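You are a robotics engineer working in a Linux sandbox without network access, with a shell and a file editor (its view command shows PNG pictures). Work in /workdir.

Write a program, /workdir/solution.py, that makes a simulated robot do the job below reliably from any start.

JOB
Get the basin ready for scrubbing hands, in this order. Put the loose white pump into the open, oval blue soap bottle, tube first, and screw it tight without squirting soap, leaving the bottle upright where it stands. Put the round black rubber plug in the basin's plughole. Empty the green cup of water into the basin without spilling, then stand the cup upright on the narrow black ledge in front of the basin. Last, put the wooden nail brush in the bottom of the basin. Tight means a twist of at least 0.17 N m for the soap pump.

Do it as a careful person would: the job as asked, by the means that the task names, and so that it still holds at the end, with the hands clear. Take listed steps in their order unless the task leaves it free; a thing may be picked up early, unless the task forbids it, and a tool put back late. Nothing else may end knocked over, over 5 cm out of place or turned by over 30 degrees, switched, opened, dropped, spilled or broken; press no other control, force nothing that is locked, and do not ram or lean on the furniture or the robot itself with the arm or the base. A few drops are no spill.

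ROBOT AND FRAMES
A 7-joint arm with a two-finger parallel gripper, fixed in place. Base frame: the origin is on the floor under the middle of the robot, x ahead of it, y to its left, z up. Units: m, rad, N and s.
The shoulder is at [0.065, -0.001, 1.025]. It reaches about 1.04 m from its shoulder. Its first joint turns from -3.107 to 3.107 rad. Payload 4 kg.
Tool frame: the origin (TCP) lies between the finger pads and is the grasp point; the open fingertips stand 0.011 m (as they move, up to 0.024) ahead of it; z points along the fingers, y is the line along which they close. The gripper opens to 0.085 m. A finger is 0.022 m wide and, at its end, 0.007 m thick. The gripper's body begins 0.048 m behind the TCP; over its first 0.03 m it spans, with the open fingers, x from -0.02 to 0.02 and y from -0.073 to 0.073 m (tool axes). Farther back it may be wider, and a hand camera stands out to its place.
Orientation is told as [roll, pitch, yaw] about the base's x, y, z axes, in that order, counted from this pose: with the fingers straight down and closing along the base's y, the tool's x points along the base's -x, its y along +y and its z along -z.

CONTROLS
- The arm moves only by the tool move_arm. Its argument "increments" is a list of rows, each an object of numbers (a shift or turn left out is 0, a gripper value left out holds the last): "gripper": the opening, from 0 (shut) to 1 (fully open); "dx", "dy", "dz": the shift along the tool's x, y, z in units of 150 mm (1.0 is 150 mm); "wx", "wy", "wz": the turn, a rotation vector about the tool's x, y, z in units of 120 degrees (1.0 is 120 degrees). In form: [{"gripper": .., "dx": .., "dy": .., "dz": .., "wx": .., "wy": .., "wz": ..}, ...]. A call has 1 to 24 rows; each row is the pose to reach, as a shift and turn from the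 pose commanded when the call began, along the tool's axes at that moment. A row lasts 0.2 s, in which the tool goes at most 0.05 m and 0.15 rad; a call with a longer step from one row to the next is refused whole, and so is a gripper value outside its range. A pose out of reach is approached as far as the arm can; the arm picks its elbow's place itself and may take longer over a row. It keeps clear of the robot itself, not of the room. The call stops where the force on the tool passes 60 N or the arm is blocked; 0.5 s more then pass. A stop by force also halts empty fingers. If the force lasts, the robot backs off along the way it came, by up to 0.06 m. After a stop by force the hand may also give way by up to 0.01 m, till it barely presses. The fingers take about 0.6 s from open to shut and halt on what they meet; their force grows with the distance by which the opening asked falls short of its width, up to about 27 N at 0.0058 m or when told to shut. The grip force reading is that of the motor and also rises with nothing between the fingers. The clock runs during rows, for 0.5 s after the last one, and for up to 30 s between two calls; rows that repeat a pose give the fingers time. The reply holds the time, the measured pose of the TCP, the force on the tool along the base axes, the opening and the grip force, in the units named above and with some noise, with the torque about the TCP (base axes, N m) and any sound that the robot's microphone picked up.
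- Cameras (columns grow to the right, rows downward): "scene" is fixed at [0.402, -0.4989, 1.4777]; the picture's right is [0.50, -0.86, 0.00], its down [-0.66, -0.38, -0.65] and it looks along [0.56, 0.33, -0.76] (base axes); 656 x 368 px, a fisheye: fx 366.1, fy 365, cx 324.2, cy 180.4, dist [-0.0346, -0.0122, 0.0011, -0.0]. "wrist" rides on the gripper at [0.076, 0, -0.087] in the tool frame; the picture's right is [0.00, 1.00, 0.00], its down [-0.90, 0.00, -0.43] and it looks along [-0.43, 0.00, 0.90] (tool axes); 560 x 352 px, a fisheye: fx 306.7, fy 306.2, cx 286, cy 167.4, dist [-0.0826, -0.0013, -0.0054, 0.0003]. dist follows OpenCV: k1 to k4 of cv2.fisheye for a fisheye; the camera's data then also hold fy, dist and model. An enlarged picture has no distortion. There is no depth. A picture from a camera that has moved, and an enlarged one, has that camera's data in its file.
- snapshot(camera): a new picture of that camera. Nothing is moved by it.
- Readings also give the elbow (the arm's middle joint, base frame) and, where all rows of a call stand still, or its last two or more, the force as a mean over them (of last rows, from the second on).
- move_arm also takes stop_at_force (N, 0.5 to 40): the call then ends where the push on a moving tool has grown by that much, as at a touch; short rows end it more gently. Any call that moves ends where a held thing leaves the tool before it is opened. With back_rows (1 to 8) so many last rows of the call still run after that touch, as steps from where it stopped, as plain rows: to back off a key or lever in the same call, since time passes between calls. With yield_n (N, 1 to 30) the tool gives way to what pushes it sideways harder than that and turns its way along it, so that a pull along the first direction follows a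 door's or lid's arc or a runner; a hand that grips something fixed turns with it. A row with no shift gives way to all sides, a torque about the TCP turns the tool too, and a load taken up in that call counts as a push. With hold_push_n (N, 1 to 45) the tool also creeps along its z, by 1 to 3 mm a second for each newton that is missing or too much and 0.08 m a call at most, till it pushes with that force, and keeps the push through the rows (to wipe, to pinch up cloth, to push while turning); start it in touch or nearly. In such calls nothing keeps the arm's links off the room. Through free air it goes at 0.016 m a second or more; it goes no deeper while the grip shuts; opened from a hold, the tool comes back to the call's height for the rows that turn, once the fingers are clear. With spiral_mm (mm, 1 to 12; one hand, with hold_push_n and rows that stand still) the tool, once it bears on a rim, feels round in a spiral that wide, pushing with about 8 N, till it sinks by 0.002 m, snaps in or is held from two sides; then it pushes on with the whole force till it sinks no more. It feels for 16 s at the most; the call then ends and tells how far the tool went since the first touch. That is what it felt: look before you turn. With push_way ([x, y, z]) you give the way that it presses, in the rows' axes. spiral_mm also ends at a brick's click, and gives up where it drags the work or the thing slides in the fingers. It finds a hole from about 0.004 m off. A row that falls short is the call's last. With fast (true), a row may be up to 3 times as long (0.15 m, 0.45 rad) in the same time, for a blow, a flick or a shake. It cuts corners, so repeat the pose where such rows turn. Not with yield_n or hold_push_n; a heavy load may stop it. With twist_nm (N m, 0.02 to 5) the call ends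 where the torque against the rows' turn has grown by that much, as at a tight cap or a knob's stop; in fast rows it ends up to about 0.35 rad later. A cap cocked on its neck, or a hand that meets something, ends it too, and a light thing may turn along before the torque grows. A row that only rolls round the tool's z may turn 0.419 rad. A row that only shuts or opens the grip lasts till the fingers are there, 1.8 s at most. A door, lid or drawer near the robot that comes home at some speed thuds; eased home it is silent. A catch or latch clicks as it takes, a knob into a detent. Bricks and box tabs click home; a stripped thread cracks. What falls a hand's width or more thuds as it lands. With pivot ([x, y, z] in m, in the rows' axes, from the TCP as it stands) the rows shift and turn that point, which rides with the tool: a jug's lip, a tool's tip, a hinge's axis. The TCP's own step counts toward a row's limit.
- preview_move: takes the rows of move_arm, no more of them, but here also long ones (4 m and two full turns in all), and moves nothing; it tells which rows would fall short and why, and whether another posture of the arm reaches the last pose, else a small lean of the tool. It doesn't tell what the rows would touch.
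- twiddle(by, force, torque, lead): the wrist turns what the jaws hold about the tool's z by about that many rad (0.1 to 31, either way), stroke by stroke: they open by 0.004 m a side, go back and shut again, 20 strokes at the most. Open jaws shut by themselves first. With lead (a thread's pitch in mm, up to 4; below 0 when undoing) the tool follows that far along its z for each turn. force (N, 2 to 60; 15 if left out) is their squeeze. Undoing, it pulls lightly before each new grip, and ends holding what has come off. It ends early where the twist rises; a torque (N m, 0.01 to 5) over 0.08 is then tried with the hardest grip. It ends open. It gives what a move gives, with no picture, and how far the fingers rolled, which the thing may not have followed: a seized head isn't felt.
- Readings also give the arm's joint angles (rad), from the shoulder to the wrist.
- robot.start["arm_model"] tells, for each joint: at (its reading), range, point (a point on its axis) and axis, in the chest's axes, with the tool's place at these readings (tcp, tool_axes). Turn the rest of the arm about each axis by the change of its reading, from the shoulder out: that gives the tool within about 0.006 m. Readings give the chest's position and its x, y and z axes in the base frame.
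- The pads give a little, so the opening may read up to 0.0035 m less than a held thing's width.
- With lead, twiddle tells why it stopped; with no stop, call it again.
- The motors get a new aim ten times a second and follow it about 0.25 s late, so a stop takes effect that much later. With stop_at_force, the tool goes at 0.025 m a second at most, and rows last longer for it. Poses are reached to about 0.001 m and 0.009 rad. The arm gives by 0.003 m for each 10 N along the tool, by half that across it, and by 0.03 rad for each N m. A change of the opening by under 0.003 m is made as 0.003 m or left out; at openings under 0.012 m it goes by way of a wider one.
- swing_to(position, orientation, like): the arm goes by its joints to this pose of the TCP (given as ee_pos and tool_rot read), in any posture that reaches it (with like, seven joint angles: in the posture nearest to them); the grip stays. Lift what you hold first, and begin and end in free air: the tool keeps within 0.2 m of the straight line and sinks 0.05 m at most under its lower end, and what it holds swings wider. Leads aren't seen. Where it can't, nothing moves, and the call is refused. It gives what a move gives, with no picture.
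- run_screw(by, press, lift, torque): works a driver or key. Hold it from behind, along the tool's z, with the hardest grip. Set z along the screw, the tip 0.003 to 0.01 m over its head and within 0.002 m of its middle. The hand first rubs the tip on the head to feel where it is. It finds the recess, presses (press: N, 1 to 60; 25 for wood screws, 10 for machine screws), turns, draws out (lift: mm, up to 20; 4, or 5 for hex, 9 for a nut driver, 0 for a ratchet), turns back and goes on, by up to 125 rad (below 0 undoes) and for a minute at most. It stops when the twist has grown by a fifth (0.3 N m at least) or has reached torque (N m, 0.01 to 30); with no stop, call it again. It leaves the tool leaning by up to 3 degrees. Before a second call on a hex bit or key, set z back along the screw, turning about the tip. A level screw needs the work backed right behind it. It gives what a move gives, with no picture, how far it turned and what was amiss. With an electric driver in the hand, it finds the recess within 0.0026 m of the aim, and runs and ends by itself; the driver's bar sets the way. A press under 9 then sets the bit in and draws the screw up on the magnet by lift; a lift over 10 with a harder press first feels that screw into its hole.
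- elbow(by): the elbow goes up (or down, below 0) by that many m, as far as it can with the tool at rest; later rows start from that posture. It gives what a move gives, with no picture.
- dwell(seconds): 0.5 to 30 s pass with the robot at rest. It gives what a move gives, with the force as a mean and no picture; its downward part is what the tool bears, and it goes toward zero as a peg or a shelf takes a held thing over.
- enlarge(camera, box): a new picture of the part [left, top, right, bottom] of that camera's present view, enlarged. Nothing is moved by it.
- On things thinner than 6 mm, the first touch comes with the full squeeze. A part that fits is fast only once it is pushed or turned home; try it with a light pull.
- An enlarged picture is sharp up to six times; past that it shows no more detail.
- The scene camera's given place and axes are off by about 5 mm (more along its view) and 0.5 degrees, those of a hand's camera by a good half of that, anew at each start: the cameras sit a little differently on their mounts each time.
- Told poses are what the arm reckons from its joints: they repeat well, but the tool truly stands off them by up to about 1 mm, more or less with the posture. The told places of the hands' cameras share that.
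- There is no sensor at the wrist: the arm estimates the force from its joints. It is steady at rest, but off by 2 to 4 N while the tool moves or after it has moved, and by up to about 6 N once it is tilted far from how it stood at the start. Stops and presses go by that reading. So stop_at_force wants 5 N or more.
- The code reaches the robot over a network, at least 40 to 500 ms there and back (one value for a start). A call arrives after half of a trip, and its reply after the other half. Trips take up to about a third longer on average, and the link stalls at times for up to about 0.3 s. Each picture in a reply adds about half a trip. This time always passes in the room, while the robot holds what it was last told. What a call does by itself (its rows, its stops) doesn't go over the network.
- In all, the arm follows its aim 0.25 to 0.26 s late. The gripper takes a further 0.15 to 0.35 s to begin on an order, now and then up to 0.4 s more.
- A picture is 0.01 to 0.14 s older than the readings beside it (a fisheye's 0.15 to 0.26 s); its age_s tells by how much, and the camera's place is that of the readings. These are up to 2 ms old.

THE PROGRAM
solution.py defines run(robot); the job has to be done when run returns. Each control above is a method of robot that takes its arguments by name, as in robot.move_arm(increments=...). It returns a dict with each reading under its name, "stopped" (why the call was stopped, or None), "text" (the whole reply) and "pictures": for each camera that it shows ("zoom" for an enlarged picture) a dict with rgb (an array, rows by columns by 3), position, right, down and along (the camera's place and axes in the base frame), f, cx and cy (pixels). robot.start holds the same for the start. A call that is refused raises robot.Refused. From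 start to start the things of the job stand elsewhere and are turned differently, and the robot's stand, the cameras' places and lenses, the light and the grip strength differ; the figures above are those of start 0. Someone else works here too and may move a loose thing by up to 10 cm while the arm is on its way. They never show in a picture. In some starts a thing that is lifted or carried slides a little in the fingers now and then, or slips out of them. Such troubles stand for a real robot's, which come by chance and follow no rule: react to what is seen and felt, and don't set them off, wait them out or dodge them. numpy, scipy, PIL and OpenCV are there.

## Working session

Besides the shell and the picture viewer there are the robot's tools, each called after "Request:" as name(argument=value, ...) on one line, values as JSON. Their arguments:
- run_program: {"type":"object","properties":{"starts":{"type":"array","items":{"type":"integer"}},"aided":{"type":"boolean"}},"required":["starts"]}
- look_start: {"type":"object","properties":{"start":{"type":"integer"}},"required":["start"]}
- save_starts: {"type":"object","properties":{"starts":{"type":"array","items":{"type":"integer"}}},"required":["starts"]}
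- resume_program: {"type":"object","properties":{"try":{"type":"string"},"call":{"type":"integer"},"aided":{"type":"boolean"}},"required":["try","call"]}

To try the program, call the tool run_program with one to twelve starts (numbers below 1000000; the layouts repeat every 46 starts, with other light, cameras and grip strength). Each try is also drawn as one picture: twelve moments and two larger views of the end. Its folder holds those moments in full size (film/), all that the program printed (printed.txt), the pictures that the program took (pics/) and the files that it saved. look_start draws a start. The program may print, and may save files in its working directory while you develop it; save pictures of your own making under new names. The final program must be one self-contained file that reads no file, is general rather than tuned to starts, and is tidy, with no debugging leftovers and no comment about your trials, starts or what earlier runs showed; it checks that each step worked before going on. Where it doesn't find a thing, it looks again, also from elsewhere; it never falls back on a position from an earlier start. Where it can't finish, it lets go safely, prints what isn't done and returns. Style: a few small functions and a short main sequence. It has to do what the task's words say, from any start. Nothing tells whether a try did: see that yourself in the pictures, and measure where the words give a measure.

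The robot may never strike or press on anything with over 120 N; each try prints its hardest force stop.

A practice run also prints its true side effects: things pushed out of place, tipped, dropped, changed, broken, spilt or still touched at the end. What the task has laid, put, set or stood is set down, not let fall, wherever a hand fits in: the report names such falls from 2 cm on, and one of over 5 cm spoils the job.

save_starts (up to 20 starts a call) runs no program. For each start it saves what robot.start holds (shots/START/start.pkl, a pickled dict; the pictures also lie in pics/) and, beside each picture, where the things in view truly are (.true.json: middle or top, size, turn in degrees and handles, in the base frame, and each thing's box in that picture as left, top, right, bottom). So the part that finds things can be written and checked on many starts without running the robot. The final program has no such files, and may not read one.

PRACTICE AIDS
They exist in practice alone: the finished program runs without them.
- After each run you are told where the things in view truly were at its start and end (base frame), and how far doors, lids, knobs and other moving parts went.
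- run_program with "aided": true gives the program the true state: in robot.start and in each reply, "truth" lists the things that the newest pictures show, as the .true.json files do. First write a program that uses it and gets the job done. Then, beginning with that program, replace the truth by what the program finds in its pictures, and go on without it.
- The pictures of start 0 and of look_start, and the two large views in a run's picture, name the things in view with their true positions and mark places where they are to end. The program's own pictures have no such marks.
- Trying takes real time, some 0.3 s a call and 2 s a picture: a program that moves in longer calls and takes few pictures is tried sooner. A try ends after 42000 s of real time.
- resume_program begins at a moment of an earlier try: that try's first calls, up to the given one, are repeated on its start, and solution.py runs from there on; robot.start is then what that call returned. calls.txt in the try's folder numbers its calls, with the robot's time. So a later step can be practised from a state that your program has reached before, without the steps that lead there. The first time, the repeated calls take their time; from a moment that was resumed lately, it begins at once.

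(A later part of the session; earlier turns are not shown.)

```bash
cd /workdir/dev && wc -l p*.py shim.py && cat p1_arm.py p2_plan.py
```

```text
  219 p1_arm.py
  159 p2_plan.py
  305 p3_cam.py
  506 p4_task.py
   21 pic.py
   89 shim.py
 1299 total
"""Get a basin ready: screw the pump into the soap bottle, plug the basin, empty the cup, put the brush in.

Poses are 4 x 4 matrices in the basin's frame: the origin is on the floor under the basin's middle,
x runs to the right along the basin, y towards the wall with the tap, z up.
"""
from collections import namedtuple
from contextlib import suppress
from itertools import product

import cv2
import numpy as np
from scipy.spatial.transform import Rotation, Slerp

X, Y, Z = np.eye(3)
DEG = np.pi / 180
FINGERS_DOWN = np.diag([-1., 1., -1., 1.])
OPEN = .085


class Trouble(Exception):
    """A step did not come out as it should."""


def require(condition, complaint):
    if not condition:
        raise Trouble(complaint)


# ---------------------------------------------------------------- geometry

def shift(x=0., y=0., z=0.):
    pose = np.eye(4)
    pose[:3, 3] = x, y, z
    return pose


def turn(axis, angle):
    pose = np.eye(4)
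    pose[:3, :3] = cv2.Rodrigues(np.asarray(axis, float) * angle)[0]
    return pose


def frame(x, y, z, origin):
    return np.vstack([np.column_stack([x, y, z, origin]), [0, 0, 0, 1]])


def place(pose):
    return pose[..., :3, 3]


def carry(pose, points):
    """Points given in the frame of a pose, as seen from outside it."""
    return points @ np.swapaxes(pose[..., :3, :3], -1, -2) + place(pose)[..., None, :]


def yaw_of(pose):
    return np.arctan2(pose[1, 0], pose[0, 0])


def gap(a, b):
    return np.linalg.norm(place(a) - place(b), axis=-1)


def angle_between(a, b):
    return Rotation.from_matrix(a[:3, :3].T @ b[:3, :3]).magnitude()


def at_least(pose, x=-np.inf, z=-np.inf):
    return shift(max(0, x - pose[0, 3]), 0, max(0, z - pose[2, 3])) @ pose


def wrap(angle, period=2 * np.pi):
    return (angle + period / 2) % period - period / 2


def headings(step):
    return np.arange(0, 360, step) * DEG


def pointing(heading, tilt, lean=0.):
    """The tool tilted from straight down towards a heading, camera on top, and leant sideways."""
    return turn(Z, heading) @ turn(X, lean) @ turn(Y, np.pi - tilt) @ turn(Z, np.pi)


def resample(poses, step=.04, spin=.13, count=None):
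    """Evenly spaced poses along a path, without its first."""
    poses = np.array(poses)
    turns = Rotation.from_matrix(poses[:, :3, :3])
    effort = np.maximum(gap(poses[1:], poses[:-1]) / step, (turns[1:] * turns[:-1].inv()).magnitude() / spin)
    marks = np.r_[0, np.cumsum(effort + 1e-6)]
    stops = np.linspace(0, marks[-1], (count or int(marks[-1]) + 1) + 1)[1:]
    path = np.tile(np.eye(4), (len(stops), 1, 1))
    path[:, :3, :3] = Slerp(marks, turns)(stops).as_matrix()
    path[:, :3, 3] = np.transpose([np.interp(stops, marks, axis) for axis in place(poses).T])
    return path


# ---------------------------------------------------------------- the arm

class Arm:
    """The robot's controls, readings and kinematics in a frame of one's choice."""

    UPPER_ARM, FOREARM, HAND = .42, .314, .31

    def __init__(self, robot):
        self.robot, self.reply = robot, robot.start
        self.base, self.mount = np.eye(4), np.eye(4)
        self.set_frame(np.eye(4))

    def set_frame(self, origin):
        """Go on in the frame that has this pose in the present one."""
        start, model = self.robot.start, self.robot.start['arm_model']
        self.base, self.missed = np.linalg.inv(origin) @ self.base, []
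        chest = self.base @ frame(*start['chest axes'], start['chest position'])
        self.zero, self.limits = np.array(model['at']), np.array(model['range'])
        self.pivots = carry(chest, np.array(model['point']))
        self.shafts = np.array(model['axis']) @ chest[:3, :3].T
        self.shafts /= np.linalg.norm(self.shafts, axis=1, keepdims=True)
        self.tool = chest @ frame(*model['tool_axes'], model['tcp'])
        self.read(self.reply)

    def read(self, reply):
        self.reply, self.joints, self.width = reply, np.array(reply['joint angles']), reply['gripper_width']
        roll, pitch, yaw = reply['tool_rot']
        self.pose = self.base @ shift(*reply['ee_pos']) @ turn(Z, yaw) @ turn(Y, pitch) @ turn(X, roll) @ FINGERS_DOWN
        self.force = self.base[:3, :3] @ reply['wrist_force']
        return reply['stopped']

    def forward(self, joints):
        """Tool poses, joint places and joint axes for rows of joint angles."""
        link = np.tile(np.eye(4), (len(joints), 1, 1))
        pivots, shafts = np.zeros((2, len(joints), 7, 3))
        for i in range(7):
            pivots[:, i], shafts[:, i] = link[:, :3] @ np.r_[self.pivots[i], 1], link[:, :3, :3] @ self.shafts[i]
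            bend = Rotation.from_rotvec(np.outer(joints[:, i] - self.zero[i], self.shafts[i])).as_matrix()
            link[:, :3, :3] = link[:, :3, :3] @ bend
            link[:, :3, 3] = pivots[:, i] - link[:, :3, :3] @ self.pivots[i]
        return link @ self.tool, pivots, shafts

    def postures(self, poses):
        """Joint angles with the elbow up, and how much reach there is to spare, for rows of tool poses."""
        wrist = (place(poses) - self.HAND * poses[:, :3, 2] - self.pivots[1]) @ self.base[:3, :3]
        upper, fore, far = self.UPPER_ARM, self.FOREARM, np.linalg.norm(wrist, axis=1)
        span = np.clip(far, .15, upper + fore - .001)
        joints = np.zeros((len(poses), 7))
        joints[:, 0] = np.arctan2(wrist[:, 1], wrist[:, 0])
        joints[:, 3] = np.arccos((span ** 2 - upper ** 2 - fore ** 2) / (2 * upper * fore))
        joints[:, 1] = np.arccos(wrist[:, 2] / far) - np.arcsin(fore * np.sin(joints[:, 3]) / span)
        rest = np.swapaxes(self.forward(joints)[0], 1, 2)[:, :3, :3] @ poses[:, :3, :3]
        joints[:, 4] = np.arctan2(rest[:, 1, 2], -rest[:, 0, 2])
        joints[:, 5] = np.arccos(np.clip(rest[:, 2, 2], -1, 1))
        joints[:, 6] = np.arctan2(rest[:, 2, 1], rest[:, 2, 0])
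        return joints, upper + fore - far

    def follow(self, paths, joints):
        """The joint angles along paths that begin near some: the arm makes each step by the least turn of its joints."""
        track = []
        for poses in np.swapaxes(paths, 0, 1):
            for share in (.4, .7, 1):
                tool, pivots, shafts = self.forward(joints)
                askew = Rotation.from_matrix(poses[:, :3, :3] @ np.swapaxes(tool[:, :3, :3], 1, 2)).as_rotvec()
                miss = share * np.c_[place(poses) - place(tool), askew][..., None]
                effect = np.concatenate([np.cross(shafts, place(tool)[:, None] - pivots), shafts], axis=2)
                step = effect @ np.linalg.solve(np.swapaxes(effect, 1, 2) @ effect + 1e-4 * np.eye(6), miss)
                joints = joints + step[..., 0]
            track.append(joints)
        return np.stack(track, axis=1)

    def send(self, poses, **options):
        """One call with a row for each pose; tells why it stopped, if it did."""
        rows = []
        for step in np.linalg.inv(self.pose) @ poses:
            values = np.r_[place(step) / .15, Rotation.from_matrix(step[:3, :3]).as_rotvec() / (120 * DEG)]
            rows.append(dict(zip(('dx', 'dy', 'dz', 'wx', 'wy', 'wz'), values.tolist())))
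        return self.read(self.robot.move_arm(increments=rows, **options))

    def move(self, *poses, step=.04, spin=.13, **options):
        """Go through poses, till something stops the arm."""
        path = resample([self.pose, *poses], step, spin)
        for part in np.array_split(path, -(-len(path) // 22)):
            stopped = self.send(part, **options)
            if stopped:
                return stopped
        return None

    def reach(self, pose, within=.001, **pace):
        """Go to a pose in free air and correct what it was missed by."""
        for _ in range(4):
            stopped = self.move(pose, **pace)
            if stopped or gap(self.pose, pose) < within:
                break
        require(not stopped, 'the arm was stopped on its way')
        if gap(self.pose, pose) > .005:
            self.missed.append(pose)
            raise Trouble('the arm cannot get to its place')

    def swing(self, pose, joints, halvings=3):
        """Go to a pose by the joints; a swing that is refused is split, and a short one made in a straight line."""
        goal = np.linalg.inv(self.base) @ pose
        angles = Rotation.from_matrix((goal @ FINGERS_DOWN)[:3, :3]).as_euler('xyz').tolist()
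        try:
            reply = self.robot.swing_to(position=place(goal).tolist(), orientation=angles, like=joints.tolist())
            require(not self.read(reply), 'the arm was stopped on its way')
        except self.robot.Refused:
            if halvings:
                halfway = (self.joints + joints) / 2
                self.swing(self.forward(halfway[None])[0][0], halfway, halvings - 1)
                self.swing(pose, joints, halvings - 1)
            else:
                self.reach(pose, within=.005)

    def press(self, force, rows=6, way=(0, 0, 0)):
        """Push straight down, standing still or going a way; a force of 1 N takes an earlier push off again."""
        poses = [shift(*part) @ self.pose for part in np.linspace(0, way, rows + 1)[1:]]
        return self.send(poses, hold_push_n=force, push_way=(-self.pose[2, :3]).tolist())

    def grip(self, width):
        self.read(self.robot.move_arm(increments=[{'gripper': float(min(1, width / OPEN))}]))
        return self.width


# ---------------------------------------------------------------- keeping clear

TOP, RIM, BASIN_FLOOR = .744, .873, .776
BASIN_HALF = np.array([.237, .175])
FURNITURE = [  # opposite corners of boxes
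    ((-.9, -2, 0), (-.275, 1, 3)),  # wall on the left
    ((-1, .225, 0), (.56, .9, 3)),  # wall behind the basin
    ((-.025, .075, .99), (.03, .23, 1.12)),  # tap
    ((-.28, .14, 1.22), (.56, .23, 2)),  # towel
    ((-.28, -.33, 1.16), (-.2, -.05, 1.37)),  # towel ring
    ((.585, -.27, 0), (1.5, .3, .91)),  # things at the back of the counter
    ((.66, -.56, 0), (1.5, .3, 1))]  # things farther along the counter
ROBOT = [  # upright cylinders in the base frame: middle, radius, half height
    ((.065, 0, .525), .07, .56),  # the arm's pedestal
    ((-.055, .155, .75), .025, .75),  # mast
    ((-.02, .15, 1.52), .05, .05)]  # head
BULK = {  # half length, half width, corner radius, height
    'bottle': (.041, .029, .028, .1), 'pump': (.076, .015, .01, .03), 'plug': (.024, .024, .024, .038),
    'cup': (.037, .037, .037, .1), 'brush': (.048, .018, .008, .034), 'neck': (.013, .013, .013, .122),
    'spout': (.036, .016, .012, .16)}


def box_distance(points, half, radius=0.):
    """Signed distance to a centred box whose upright edges are rounded."""
    beyond = np.abs(points) - half
    x, y, up = beyond[..., 0] + radius, beyond[..., 1] + radius, beyond[..., 2]
    side = np.hypot(np.maximum(x, 0), np.maximum(y, 0)) + np.minimum(np.maximum(x, y), 0) - radius
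    return np.hypot(np.maximum(side, 0), np.maximum(up, 0)) + np.minimum(np.maximum(side, up), 0)


def basin_distance(points):
    """Roughly the signed distance to the basin's shell."""
    flat, z = np.abs(points[..., :2]) / BASIN_HALF + 1e-9, points[..., 2]
    size = (flat ** 4).sum(-1) ** .25
    outside = (size - 1) / np.linalg.norm((flat / size[..., None]) ** 3 / BASIN_HALF, axis=-1)
    outer = outside + np.interp(z, [TOP, .775, .81, RIM], [.04, .02, .008, 0])
    inner = -outside - np.interp(z, [BASIN_FLOOR, .79, .82, RIM], [.09, .05, .025, .012])
    return np.hypot(np.maximum(np.maximum(outer, inner), 0), np.maximum(z - RIM, 0)) + np.minimum(
        np.maximum(np.maximum(outer, inner), z - RIM), 0)


def fingertip(width):
    """How far the fingertips stand ahead of the TCP."""
    return .024 - .013 * (width / OPEN) ** 2.5


def hand_balls(width):
    """The hand as balls: x, y, z in the tool's frame, and radius."""
    pad, tip = width / 2, fingertip(width)
    finger = [(.008, pad + .0035, tip - .003, .004), (.008, pad + .0035, tip - .022, .004),
              (.006, pad + .014, tip - .05, .013), (.006, pad * .6 + .032, -.055, .014),
              (.006, pad * .2 + .05, -.078, .014)]
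    body = [(0, .02, -.068, .021), (.08, .008, -.102, .023), (.055, .025, -.154, .024)]
    return np.array([(x * a, y * b, z, r) for x, y, z, r in finger for a in (-1, 1) for b in (-1, 1)]
                    + [(x, y * b, z, r) for x, y, z, r in body for b in (-1, 1)] + [(-.04, 0, -.103, .022)]
                    + [(0, 0, z, .044) for z in (-.11, -.15, -.19, -.23, -.27, -.31)])


def load_balls(name, hold):
    """A held thing as balls in the tool's frame."""
    length, width, _, height = BULK[name]
    radius = min(width, height / 2)
    centres = np.array([(x, 0, z) for x in np.linspace(radius - length, length - radius, 7)
                        for z in (radius, height - radius)])
    return np.c_[carry(hold, centres), np.full(len(centres), radius)]


class Cell:
    """The arm, where things are known to be, and what is in the hand."""

    def __init__(self, robot):
        self.arm = Arm(robot)
        self.things, self.bottle_yaws = {}, []
        self.load, self.source = np.zeros((0, 4)), None

    def clearance(self, points, ignore=()):
        distances = [basin_distance(points)]
        for low, high in np.array(FURNITURE):
            distances.append(box_distance(points - (low + high) / 2, (high - low) / 2))
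        for middle, radius, height in [] if 'robot' in ignore else ROBOT:
            distances.append(box_distance(points - place(self.arm.base @ shift(*middle)), (radius, radius, height), radius))
        for name, pose in self.things.items():
            if name in BULK and name not in ignore:
                length, width, radius, height = BULK[name]
                local = (points - place(pose)) @ pose[:3, :3] - Z * height / 2
                distances.append(box_distance(local, (length, width, height / 2), radius))
        return np.min(distances, axis=0)

    def room(self, poses, joints, width=None, load=None, ignore=()):
        """How far hand, load and forearm are from everything else, for rows of poses."""
        arm = self.arm
        balls = np.vstack([hand_balls(arm.width if width is None else width), self.load if load is None else load])
        hand, radii, body = carry(poses, balls[:, :3]), balls[:, 3], balls[:, 2] < -.05
        pivots = arm.forward(joints)[1]
        return np.min([(self.clearance(hand, ignore) - radii).min(1),
                       (hand[..., 2] - radii - TOP)[:, body].min(1),
                       self.clearance(np.linspace(pivots[:, 3], pivots[:, 5], 5), ignore).min(0) - .06], axis=0)

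    def rate(self, paths, from_here=False, **how):
        """A mark for each path: 1 with room to spare everywhere, below 0 where it collides or can't be reached."""
        arm, paths = self.arm, np.array(paths)
        poses = paths.reshape(-1, 4, 4)
        upright, spare = arm.postures(poses)
        starts = np.tile(arm.joints, (len(paths), 1)) if from_here else upright[::paths.shape[1]]
        joints = arm.follow(paths, starts).reshape(-1, 7)
        room = self.room(poses, joints, **how)
        slack = np.minimum(joints - arm.limits[:, 0], arm.limits[:, 1] - joints).min(1)
        unlike = [gap(poses, pose) * 5 + np.linalg.norm(poses - pose, axis=(1, 2)) / 2 for pose in arm.missed]
        marks = np.min([room / .025, slack / .35, (joints[:, 5] - .05) / .5, spare / .03, *unlike], axis=0)
        return marks.reshape(len(paths), -1).min(1).clip(max=1)

    def choose(self, paths, costs=0, **how):
        """The best of some paths, with an eye to their costs."""
        marks = self.rate(paths, **how)
        best = np.argmax(np.where(marks > .3, 9 + marks - costs, marks))
        require(marks[best] > .05, 'there is no clear way')
        return paths[best]

    def effort(self, poses):
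        """How far the joints have to turn to get to each pose."""
        return np.abs(self.arm.postures(np.array(poses))[0] - self.arm.joints).max(1)

    def detour(self, goal, posture):
        """The best places to begin and end a swing to a goal: high enough up and far enough from the wall."""
        arm, routes = self.arm, []
        ends, starts = (arm.pose, goal), np.array([arm.joints, posture])
        rolls = np.maximum(np.abs(starts[:, 6:]), arm.limits[6, 1] - .2)
        for left, height in product((-1, -.08, .02), (0, .97, 1.04, 1.11)):
            paths = np.array([resample([end, at_least(end, left, height)], count=4) for end in ends])
            legs = arm.follow(paths, starts)
            legs[..., 6] = np.clip(legs[..., 6], -rolls, rolls)
            joints = np.vstack([legs[0], np.linspace(*legs[:, -1], 24), legs[1]])
            room = self.room(arm.forward(joints)[0], joints)
            risk = (np.minimum(room - .04, 0) ** 2).sum() * 100 + gap(paths[:, 0], paths[:, -1]).sum() / 8
            within = (np.abs(joints) < arm.limits[:, 1]).all() and arm.postures(paths[:, -1])[1].min() > 0
            risk += 10 * np.maximum(.3 - legs[..., 5], 0).max()  # a straight wrist makes the elbow swing out
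            routes.append((risk + 9 * (not within), joints[6:26], legs[:, -1]))
        _, swing, stops = min(routes, key=lambda route: route[0])
        if self.room(arm.forward(swing)[0], swing, ignore=['robot']).min() <= 0:  # the robot keeps clear of itself
            arm.missed.append(goal)
            raise Trouble('there is no clear way')
        return (*arm.forward(stops)[0], stops[1])

    def travel(self, goal):
        """Go to a pose and end with the elbow up: straight if that is clear, else by way of the joints."""
        arm, straight = self.arm, resample([self.arm.pose, goal], count=16)[None]
        posture = arm.postures(goal[None])[0][0]
        if np.abs(arm.follow(straight, arm.joints[None])[0, -1] - posture).max() > .3 or self.rate(straight, True) < .6:
            begin, end, joints = self.detour(goal, posture)
            if gap(begin, arm.pose) > .005:
                arm.reach(begin, within=.005)
            arm.swing(end, joints)
        if gap(arm.pose, goal) > .005 or angle_between(arm.pose, goal) > .03:
            arm.reach(goal, within=.005)
        elbow, planned = arm.forward(np.array([arm.joints, posture]))[1][:, 3]
        if np.linalg.norm(elbow - planned) > .025:
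            arm.swing(goal, posture)
```

```bash
cd /workdir/dev && cat p4_task.py
```

```text
# ---------------------------------------------------------------- taking and putting

LIFT = .17


def approach(grasp, back=.06, up=.06):
    """The way in to a grasp: from above and behind it."""
    before = grasp @ shift(z=-back)
    return [shift(z=up) @ before, shift(z=up / 2) @ before, before, grasp @ shift(z=-back / 2), grasp]


def departures(grasp):
    """Ways up and out with a thing that has been gripped: straight up or backwards at first, and with a tilt."""
    here, turned_as = shift(*place(grasp)), shift(*-place(grasp)) @ grasp
    return np.array([[shift(z=up) @ here @ turn(X, tilt * up) @ turned_as @ shift(z=-back * min(1, up / .02))
                      for up in np.array([.03, .15, .4, .6, .8, 1]) * (LIFT - back)]
                     for tilt in (0, 2.5, -2.5) for back in (0, .06)])


def plan_grasp(cell, name, grasps, costs, opening, uses):
    """The best grasp (given in the thing's frame) with which the thing can also be lifted and used, or None."""
    paths = np.array([approach(cell.things[name] @ grasp) for grasp in grasps])
    marks = cell.rate(paths, width=opening, ignore=[name])
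    bent_back = np.maximum(np.abs(cell.arm.postures(paths[:, 0])[0][:, 4]) - 1.7, 0)
    best, best_mark, costs = None, -np.inf, costs + bent_back / 2
    for rank, i in enumerate(np.argsort(costs - marks)):
        if marks[i] > 0 and marks[i] - costs[i] > best_mark and (rank < 24 or best is None):
            hold = np.linalg.inv(grasps[i])
            onward = [departures(paths[i, -1]), *(use(hold) for use in uses)]
            away, *used = (cell.rate(ways, width=opening, ignore=[name, 'neck']).max() for ways in onward)
            mark = min(marks[i], away + .1, min(used) - .05)
            if mark > 0 and mark - costs[i] > best_mark:
                best, best_mark = i, mark - costs[i]
    return None if best is None else grasps[best]


def draw_out(cell, name):
    """Drag a thing that is hemmed in towards open counter, with the shut fingertips on its top."""
    arm, top = cell.arm, place(cell.things[name]) + Z * BULK[name][-1]
    ends = top + np.array([turn(Z, heading)[:3, 0] * .05 for heading in headings(20)])
    end = ends[np.argmax(cell.clearance(ends + Z * .06, [name]) - ~on_counter(ends[:, 0], ends[:, 1] - .07, 0))]
    hands = [shift(z=.012) @ pointing(heading, tilt) @ shift(z=-fingertip(0))
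             for heading in headings(20) for tilt in (0, .3, .6)]
    paths = [[*approach(shift(*top) @ hand), shift(*end) @ hand] for hand in hands]
    path = cell.choose(paths, width=0, ignore=[name])
    arm.grip(0)
    cell.travel(path[0])
    if not arm.move(*path[1:-1], step=.025, stop_at_force=12):
        arm.press(8, rows=12)
        arm.press(8, rows=10, way=end - top)
        arm.press(1)
        cell.things[name] = shift(*end - top) @ cell.things[name]
    let_go(cell, 0)


def still_there(cell, name):
    mark, pose = find(snap(cell.arm), name, cell.things[name], .02, sweep=18, finest=.001)
    return mark > .42 and gap(pose, cell.things[name]) < (.017 if name == 'brush' else .008)


def close_in(cell, name, path, widths, watchful):
    """Go in to a grasp and shut the fingers, unless the thing has moved; tells whether it is held."""
    arm = cell.arm
    for pose in path[2:]:
        if watchful and not still_there(cell, name):
            return False
        if arm.move(pose, step=.025, stop_at_force=12):
            break
    else:
        if widths[0] < arm.grip(0) < widths[1]:
            return True
    arm.missed.append(path[-1])
    return False


def take(cell, name, grasps, costs, opening, widths, uses):
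    """Find a thing and grip it; gives its pose in the tool's frame."""
    arm = cell.arm
    for watchful in (True, True, True, False):
        locate(cell, name)
        grasp = plan_grasp(cell, name, grasps, costs, opening, uses)
        if grasp is None:
            require(name == 'brush' and cell.things[name][2, 3] < BASIN_FLOOR, f'there is no way to take the {name}')
            draw_out(cell, name)
            continue
        path = approach(cell.things[name] @ grasp)
        cell.travel(path[0])
        arm.grip(opening)
        if close_in(cell, name, path, widths, watchful):
            hold = np.linalg.inv(arm.pose) @ cell.things.pop(name)
            cell.load, cell.source = load_balls(name, hold), arm.pose
            return hold
        arm.grip(opening)
        arm.move(*path[np.argmin(gap(np.array(path), arm.pose))::-1], step=.025)
    raise Trouble(f'the {name} cannot be gripped')


def lift(cell):
    paths = departures(cell.arm.pose)
    path = paths[np.argmax(cell.rate(paths[:, 1:], from_here=True).clip(max=.6))]
    require(not cell.arm.move(*path, step=.02), 'what was gripped is not lifted')


def bring(cell, paths, ignore=()):
    """Carry what is held to the beginning of the best of some paths; gives that path."""
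    path = cell.choose(paths, costs=cell.effort(paths[:, 0]) / 30, load=cell.load[:0], ignore=ignore)
    cell.travel(path[0])
    return path


def set_down(arm, force=9):
    """Lower what is held till it is borne, and take the push off again."""
    for _ in range(3):
        require(not arm.press(force, rows=9), 'what was held has got away')
        if arm.force[2] > force / 2:
            break
    arm.press(1, rows=4)


def scatter(spacing):
    """Sideways shifts that cover a growing disc evenly."""
    return [shift(*turn(Z, 2.4 * count)[:2, 0] * spacing * count ** .5) for count in range(16)]


def touch(arm, pose):
    """Lower what is held through a pose till it is stopped; gives how far below the pose that is."""
    require(arm.move(shift(z=-.022) @ pose, step=.002, stop_at_force=8), 'no rim is felt')
    require(arm.width > .002, 'what was held has got away')
    return pose[2, 3] - arm.pose[2, 3]


def let_go(cell, opening, back=.06, up=.06):
    cell.arm.grip(opening)
    cell.load = cell.load[:0]
    cell.arm.move(*approach(cell.arm.pose, back, up)[::-1], step=.025)


def free_hand(cell):
    """Set down what is still held, where it came from if there is a way, and get clear."""
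    arm = cell.arm
    arm.press(1, rows=3)
    if len(cell.load) and arm.grip(0) > .002:
        with suppress(Trouble):
            path = approach(shift(z=.01) @ cell.source)
            if gap(arm.pose, path[0]) > .1:
                arm.move(shift(z=np.clip(1.04 - arm.pose[2, 3], 0, .13)) @ arm.pose, step=.02)
            cell.travel(path[0])
            arm.move(*path, step=.025, stop_at_force=10)
        arm.move(shift(z=TOP - arm.pose[2, 3]) @ arm.pose, step=.004, stop_at_force=8)
    let_go(cell, min(OPEN, max(arm.width + .02, .045)), back=.03, up=np.clip(1 - arm.pose[2, 3], 0, .1))


# ---------------------------------------------------------------- the pump

NECK, PRESS, STROKE = .122, 34, 130 * DEG
COLLAR = shift(-.0345, 0, .0145)
PUMP_MARKS = np.array([  # place beyond the collar's middle, height over the axis: head, stem, collar's edge, tube's tip
    (-.04, .005), (-.022, .005), (.01, .011), (.11, 0)])


def locate_bottle(cell, top):
    """Note where the bottle is by its top: its open neck or the pump's spout."""
    picture = locate(cell, 'bottle', top)
    cell.things[top] = cell.things['bottle']
    cell.things['bottle'] = find(picture, 'bottle', cell.things[top], 0)[1]


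def pump_paths(cell, hold):
    """Ways down into the bottle's neck, each ending with the collar on the rim."""
    neck = shift(*place(cell.things['neck']) + Z * (NECK + .009))
    ends = [neck @ turn(Z, heading) @ turn(Y, 90 * DEG) @ np.linalg.inv(hold @ COLLAR) for heading in headings(10)]
    return np.array([[shift(z=z) @ end for z in (.125, .06, 0)] for end in ends])


def view_pump(arm, collar):
    """Pictures of the held pump's top and of its tube's tip."""
    return [zoom(arm, place(arm.pose @ collar @ shift(along)), .05) for along in (-.015, .108)]


def drift(old, new, plane, size, reach, step=.4):
    """How well a patch of a held thing is found again in a later picture, and how far along x it has moved."""
    field, _ = new.lay_out(new.pose @ np.linalg.inv(old.pose) @ plane, np.add(size, reach) // step, step / 1000)
    patches = [old.lay_out(plane, np.array(size) // step, step / 1000 / scale)[0] for scale in (.85, 1, 1.2)]
    marks = np.max([cv2.matchTemplate(np.dstack(edges(field)), np.dstack(edges(patch)), cv2.TM_CCORR_NORMED)
                    for patch in patches], axis=(0, 1))
    return marks.max(), (marks.argmax() - len(marks) // 2) * step / 1000


def slide(before, now, collar, bend):
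    """How the pump has slid between the pads since the views before, in which its collar had this pose."""
    places, heights = PUMP_MARKS.T
    tops = [drift(before[0], now[0], collar @ shift(along), size, (8, 1))[1]
            for along, size in zip(places, [(8, 11), (8, 8), (5, 11)])]
    top, stir = np.median(tops), np.median(np.abs(tops))
    mark, tip = drift(before[1], now[1], collar @ shift(places[-1], bend), (6, 4), (min(22, 5 + 6000 * stir), 5))
    log('  P', np.round(tops, 4) * 1000, '%.1f %.2f' % (tip * 1000, mark))
    if stir < .0007 and (mark < .6 or abs(tip) < .001):
        return np.eye(4)
    require(mark > .6, 'the pump has slid too far in the fingers')
    moves = np.r_[np.clip(tops, top - .0015, top + .0015), tip]
    (foot, _, distance), = carry(np.linalg.inv(collar), place(before[0].pose)[None])
    slants = (places + moves - foot) / distance
    terms = np.c_[np.ones(4), slants, slants * places - heights * np.sign(distance)]
    forward, sideways, tilt = np.linalg.lstsq([*terms, (0, .1, 0)], [*moves, 0], rcond=None)[0]
    return shift(forward, 0, sideways) @ turn(Y, -tilt)


def neck_covered(cell):
    """Whether the collar has come down over the neck: a little below the rim it is then no bluer than above it."""
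    rim = place(cell.things['neck']) + Z * NECK
    picture = zoom(cell.arm, rim, .03)
    x, y, _ = place(picture.pose) - rim
    front = shift(*rim) @ turn(Z, np.arctan2(y, x)) @ shift(.0142) @ turn(Y, 90 * DEG)
    zz_neck(picture, front @ shift(.0045))
    blue = tint(picture.lay_out(front, (11, 8), .0005)[0], BLUE)
    return blue[:, -5:].mean() - blue[:, :5].mean() < .2


def seat_pump(cell, seat):
    """Lower the collar onto the rim, and tap it along inward spirals till it slips over the neck."""
    shares = np.sqrt(np.linspace(1, 0, 48))
    for count, aside in enumerate(scatter(.0003)):
        depth = touch(cell.arm, aside @ seat)
        if neck_covered(cell):
            return
        taps = [shift(*turn(Z, count + 23 * share)[:2, 0] * .003 * share, dip - depth) @ aside @ seat
                for share, dip in zip(shares, [-.0012, .0002] * 24)]
        cell.arm.send(taps[:24])
        cell.arm.send(taps[24:])
    raise Trouble('the collar does not go over the neck')


def take_pump(cell):
    options = list(product((40, 30, 50, 20, 10), (0, 12, -12)))
    grasps = np.array([COLLAR @ pointing(0, tilt * DEG, lean * DEG) @ shift(z=-.0145 - abs(lean) / 2500)
                       for tilt, lean in options])
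    costs = np.abs(np.subtract(options, (40, 0))) @ [1 / 60, 1 / 20]
    return take(cell, 'pump', grasps, costs, .048, (.024, .032), [lambda hold: pump_paths(cell, hold)])


def insert_pump(cell):
    arm = cell.arm
    locate_bottle(cell, 'neck')
    hold = take_pump(cell)
    zz(cell, 'pump', hold)
    axis = hold[:3, 0]
    normal = np.cross(axis, Y) / np.linalg.norm(np.cross(axis, Y))
    collar = frame(axis, np.cross(normal, axis), normal, place(hold @ COLLAR))
    before, lying = view_pump(arm, collar), arm.pose @ collar
    tube = find(before[1], 'tube', lying @ shift(.098), (.001, .007), sweep=12)[1]
    bend = np.linalg.inv(lying)[1] @ tube[:, 3]
    arm.reach(shift(z=.03) @ arm.pose, within=.005, step=.01)
    arm.reach(shift(z=.2) @ arm.pose, within=.005)
    top, _, seat = bring(cell, pump_paths(cell, hold), ignore=['neck'])
    zz(cell, 'pump', hold)
    now = view_pump(arm, collar)
    zz_slide(before, now, lying)
    slid = slide(before, now, lying, bend)
    log('  S bend %.1f' % (bend * 1000), place(slid) * 1000, 'tilt %.1f' % (slid[2, 0] / DEG))
    undo = collar @ np.linalg.inv(collar @ slid)
    arm.reach(top @ collar @ shift(y=-bend) @ np.linalg.inv(collar) @ undo)
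    zz(cell, 'pump', np.linalg.inv(undo) @ hold)
    seat = seat @ undo
    require(not arm.move(shift(z=.04) @ seat, shift(z=.008) @ seat, step=.015, stop_at_force=10), 'the tube does not go in')
    zz(cell, 'pump', np.linalg.inv(undo) @ hold)
    seat_pump(cell, seat)
    cell.things['spout'] = cell.things.pop('neck')
    let_go(cell, .05)


def locate_spout(cell, twist=0.):
    """Note where bottle and spout point, keeping count of the bottle's turns; gives the angle between them."""
    locate_bottle(cell, 'spout')
    bottle = yaw_of(cell.things['bottle'])
    likely = cell.bottle_yaws[-1] - twist / 2 if cell.bottle_yaws else bottle
    cell.bottle_yaws.append(likely + wrap(bottle - likely, np.pi))
    return yaw_of(cell.things['spout']) - bottle


def twist_head(cell, angle, force):
    """Turn the pump clockwise by its head, with the fingertips pressing on its collar by some force."""
    arm = cell.arm
    grasps = [cell.things['spout'] @ shift(z=.157) @ pointing(side, 0) for side in (0, np.pi)]
    wind_up = np.linspace(max(angle, 0), 0, 4)  # rolling back first keeps the elbow from drifting to the mast
    paths = np.array([[*(shift(z=.05) @ grasp @ turn(Z, part) for part in wind_up),
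                       *(grasp @ turn(Z, part) for part in np.linspace(0, angle, 4))] for grasp in grasps])
    path = cell.choose(paths, costs=cell.effort(paths[:, 0]) / 10, width=.045, ignore=['spout'])
    cell.travel(path[0])
    arm.grip(.045)
    require(not arm.move(*path[1:4], spin=.14), 'the arm was stopped on its way')
    require(not arm.move(shift(z=.004) @ path[4], step=.02, stop_at_force=12), "the fingers miss the pump's head")
    arm.reach(path[4], within=.0006)
    width = arm.grip(0)
    require(.017 < width < .025, "the pump's head is not between the fingers")
    if force:
        arm.grip(width + .0035)
        arm.press(8)
        arm.grip(0)
        arm.press(force)
    arm.move(arm.pose @ turn(Z, angle), spin=.14, **({'hold_push_n': force} if force else {}))
    if force:
        arm.press(1)
    let_go(cell, .045, up=0)


def tighten_pump(cell):
    """Turn the pump till the pressed-down bottle slips round with it, which takes about twice the twist asked."""
    locate_spout(cell)
    yaws = cell.bottle_yaws
    for _ in range(10):
        twist_head(cell, STROKE, PRESS)
        tight = locate_spout(cell, STROKE)
        if yaws[-2] - yaws[-1] > 45 * DEG:
            break
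    require(yaws[-2] - yaws[-1] > 45 * DEG, 'the pump does not come tight')
    for _ in range(5):
        back = np.clip(yaws[-1] - yaws[0], -STROKE, STROKE)
        if abs(back) < 9 * DEG:
            return
        twist_head(cell, back, 0)
        require(abs(wrap(locate_spout(cell, back) - tight, np.pi)) < 20 * DEG, 'the pump has come loose again')
    raise Trouble('the bottle does not turn back')


# ---------------------------------------------------------------- the plug

def plug_paths(cell, hold):
    """Ways down to the plughole, each ending with the plug level with its flange."""
    ends = [cell.things['plughole'] @ turn(Z, heading) @ np.linalg.inv(hold) for heading in headings(15)]
    return np.array([[shift(z=.15) @ end @ shift(z=-.02), shift(z=.08) @ end, shift(z=.004) @ end] for end in ends])


def seat_plug(arm, rim):
    """Dab the plug round the plughole till it sinks in."""
    for aside in scatter(.001):
        arm.reach(shift(z=.008) @ aside @ rim, step=.025)
        if touch(arm, aside @ rim) > .0024:
            return
    raise Trouble('the plug does not go into the plughole')


def put_plug(cell):
    arm = cell.arm
    options = [(heading, tilt) for heading in headings(15) for tilt in np.array([0, 12, 24, 36, 48]) * DEG]
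    grasps = np.array([turn(Z, heading) @ shift(.006 * np.sin(tilt), 0, .0185 + .008 * np.sin(tilt))
                       @ pointing(0, tilt) @ shift(z=-.024) for heading, tilt in options])
    costs = np.array([tilt + .4 * abs(np.sin(heading)) for heading, tilt in options])
    hold = take(cell, 'plug', grasps, costs, .04, (.003, .026), [lambda hold: plug_paths(cell, hold)])
    zz(cell, 'plug', hold)
    lift(cell)
    _, over, rim = bring(cell, plug_paths(cell, hold))
    arm.reach(over, within=.005, step=.025)
    seat_plug(arm, rim)
    zz(cell, 'plug', hold)
    set_down(arm, 12)
    let_go(cell, .04, back=0, up=.1)
    hole = cell.things['plug'] = cell.things['plughole']
    mark, ring = find(look_at(cell, 'plughole', hole)[1], 'ring', hole, .012, finest=.0002)
    require(mark > SURE['ring'] and gap(ring, hole) < .0015, 'the plug does not sit straight in the plughole')


# ---------------------------------------------------------------- the cup

CUP_RADIUS, CUP_HEIGHT, CARRY = .037, .1, .16


def pour_paths(cell, hold, start):
    """Ways from a pose to the basin, with the cup upright, and on to tip it about its lip."""
    facing, shares = np.arctan2(-hold[2, 1], -hold[2, 0]) + np.pi, np.linspace(0, 1, 9)
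    lips = np.linalg.inv([hold @ turn(Z, facing + way * DEG) @ shift(CUP_RADIUS, 0, CUP_HEIGHT) for way in range(-90, 91, 30)])
    tips = np.array([[shift(*spot) @ turn(Z, heading + share * veer * DEG) @ turn(Y, share * 112 * DEG) for share in shares]
                     for spot in ((.03, -.03, .92), (.05, -.055, .95)) for heading in headings(30) for veer in (-50, 0, 50)])
    tippings = (tips[:, None] @ lips[:, None]).reshape(-1, len(shares), 4, 4)
    tippings = tippings[np.argsort(tippings[:, 0, 2, 3] - cell.rate(tippings[:, ::2], width=.07, load=cell.load[:0]))[:40]]
    return np.array([[*resample([start, at_least(tipping[0], z=start[2, 3])], count=8), *tipping] for tipping in tippings])


def ledge_paths(hold):
    spots = [shift(x, -.245, TOP) @ turn(Z, heading) for x in (.11, .14, .17, .2) for heading in headings(15)]
    return np.array([[shift(z=CARRY) @ end, shift(z=.08) @ end, *approach(end)] for end in spots @ np.linalg.inv(hold)])


def empty_cup(cell):
    arm = cell.arm
    options = [(heading, tilt) for heading in headings(15) for tilt in np.array([45, 55, 65, 75]) * DEG]
    grasps = np.array([shift(z=.072) @ pointing(heading, tilt) @ shift(z=-.008) for heading, tilt in options])
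    costs = np.array([abs(tilt - 55 * DEG) / 2 for _, tilt in options])
    lifted = lambda hold: shift(z=CARRY) @ cell.things['cup'] @ np.linalg.inv(hold)
    hold = take(cell, 'cup', grasps, costs, OPEN, (.055, .076), [lambda hold: pour_paths(cell, hold, lifted(hold)), ledge_paths])
    zz(cell, 'cup', hold)
    arm.reach(shift(z=CARRY) @ arm.pose, within=.005, step=.02)
    zz(cell, 'cup', hold)
    paths = pour_paths(cell, hold, arm.pose)
    path = cell.choose(paths, costs=paths[:, 8, 2, 3] * 2, from_here=True, load=cell.load[:0])
    require(not arm.move(*path[:9], step=.02, spin=.07), 'the cup does not get to the basin')
    zz(cell, 'cup', hold)
    stopped = arm.move(*path[9:11], spin=.08) or arm.move(*path[11:], spin=.03)
    arm.robot.dwell(seconds=2)
    zz(cell, 'cup', hold)
    arm.move(*path[np.argmin(gap(path, arm.pose)):6:-1])
    require(not stopped, 'the cup cannot be tipped')
    path = bring(cell, ledge_paths(hold))
    arm.reach(shift(z=.016) @ path[-1], step=.025)
    zz(cell, 'cup', hold)
    set_down(arm)
    cell.things['cup'] = shift(*(arm.pose @ hold)[:2, 3], TOP)
    let_go(cell, OPEN)
    picture = locate(cell, 'cup')
    x, y, _ = place(cell.things['cup'])
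    require(abs(x) < .23 and abs(y + .243) < .03, 'the cup does not stand on the ledge')
    bottom, _ = picture.lay_out(cell.things['cup'] @ shift(z=.01), (10, 10), .0015)
    colour = np.median(bottom, axis=(0, 1))
    require(colour[1] > .4 * colour.sum(), 'there is still water in the cup')


# ---------------------------------------------------------------- the brush

ON_BRISTLES = [turn(X, lean) for lean in (0, .2, -.2)]
ON_EDGE = [shift(y=.0155) @ turn(X, roll * DEG) @ shift(0, .017, -.0025) for roll in (60, 52)]


def brush_paths(hold, rests, sweep=0.):
    """Ways down to the floor beside the plug with the brush in one of some attitudes, and sideways away from it."""
    spots = [shift(.07 * np.cos(way), .06 * np.sin(way) - .006, BASIN_FLOOR + .005) @ turn(Z, way + side * DEG)
             for way in np.array([20, 0, -25, -50, 160, 180, 205, 230]) * DEG for side in (90, -90)]
    stops = [shift(z=.15), shift(z=.08), shift(z=.018), shift(0, -sweep, .018)]
    return np.array([[spot @ stop @ rest @ np.linalg.inv(hold) for stop in stops] for spot in spots for rest in rests])


def brush_grasps(depth, skews, leans):
    """Grasps across the brush with the fingertips so far below its top but off the ground, and their costs."""
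    options = list(product((0, 180), skews, (0, 15, -15, 30, -30, 45, 60), leans, (0, .02, -.02, .034, -.034)))
    grasps = np.array([shift(along, 0, .024) @ turn(X, lean * DEG) @ shift(z=.0105 - depth)
                       @ pointing((side + skew) * DEG, tilt * DEG) @ shift(z=-.0225)
                       for side, skew, tilt, lean, along in options])
    grasps[:, 2, 3] += np.maximum(.0065 - carry(grasps, hand_balls(.052)[:4, :3])[..., 2].min(1), 0)
    return grasps, np.abs(options) @ [0, .01, .003, .01, 8]


def move_brush(cell, grasps, costs, rests, sweep=0.):
    arm = cell.arm
    widths = (.026 if sweep else .03, .047)  # the bristles are narrower than the wood
    hold = take(cell, 'brush', grasps, costs, .052, widths, [lambda hold: brush_paths(hold, rests, sweep)])
    zz(cell, 'brush', hold)
    lift(cell)
    _, _, low, aside = bring(cell, brush_paths(hold, rests, sweep))
    arm.reach(low, within=.002, step=.025)
    zz(cell, 'brush', hold)
    set_down(arm)
    zz(cell, 'brush', hold)
    cell.things['brush'] = shift(*(arm.pose @ hold)[:2, 3], BASIN_FLOOR + .005)
    if sweep:
        arm.grip(arm.width + .008)
        zz(cell, 'brush', hold)
        arm.move(aside @ np.linalg.inv(low) @ arm.pose, step=.008, stop_at_force=10)
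        zz(cell, 'brush', hold)
    let_go(cell, arm.width if sweep else .052, back=0, up=.15)


def put_brush(cell):
    """Put the brush in the basin; if it has toppled, roll it over an edge at a time till it is on its bristles."""
    move_brush(cell, *brush_grasps(.023, (0, 15, -15), (0, 12, -12, 24, -24, 33, -33)), ON_BRISTLES)
    for _ in range(5):
        if toppled(locate(cell, 'brush'), cell.things['brush']) is None:
            require((np.abs(cell.things['brush'][:2, 3]) < (.11, .075)).all(), 'the brush is not in the bottom of the basin')
            return
        move_brush(cell, *brush_grasps(.011, [0], (0, -8, -16, -24)), ON_EDGE, sweep=.03)
    raise Trouble('the brush does not come to stand on its bristles')


# ---------------------------------------------------------------- the job

STEPS = [  # what to do, what to look over first, what it achieves
    (get_bearings, [], 'find the basin'),
    (insert_pump, ['bottle', 'pump', 'plug', 'cup', 'brush'], 'put the pump into the bottle'),
    (tighten_pump, [], 'screw the pump tight'),
    (put_plug, ['plug', 'cup', 'brush'], 'plug the basin'),
    (empty_cup, ['cup', 'brush'], 'empty the cup and stand it on the ledge'),
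    (put_brush, ['brush'], 'put the brush in the basin')]


def attempt(cell, step, loose):
    """Carry out a step, beginning afresh after a mishap; tells whether it got done."""
    for _ in range(4):
        try:
            if loose:
                survey(cell, loose)
            step(cell)
            return True
        except (Trouble, cell.arm.robot.Refused) as trouble:
            print(f'{step.__name__}: {trouble}')
            with suppress(Trouble, cell.arm.robot.Refused):
                free_hand(cell)
    return False


def run(robot):
    cell = Cell(robot)
    for done, (step, loose, _) in enumerate(STEPS):
        if not attempt(cell, step, loose):
            print('Not done:', '; '.join(aim for *_, aim in STEPS[done:]))
            return
    with suppress(Trouble, robot.Refused):
        survey(cell, [])
```

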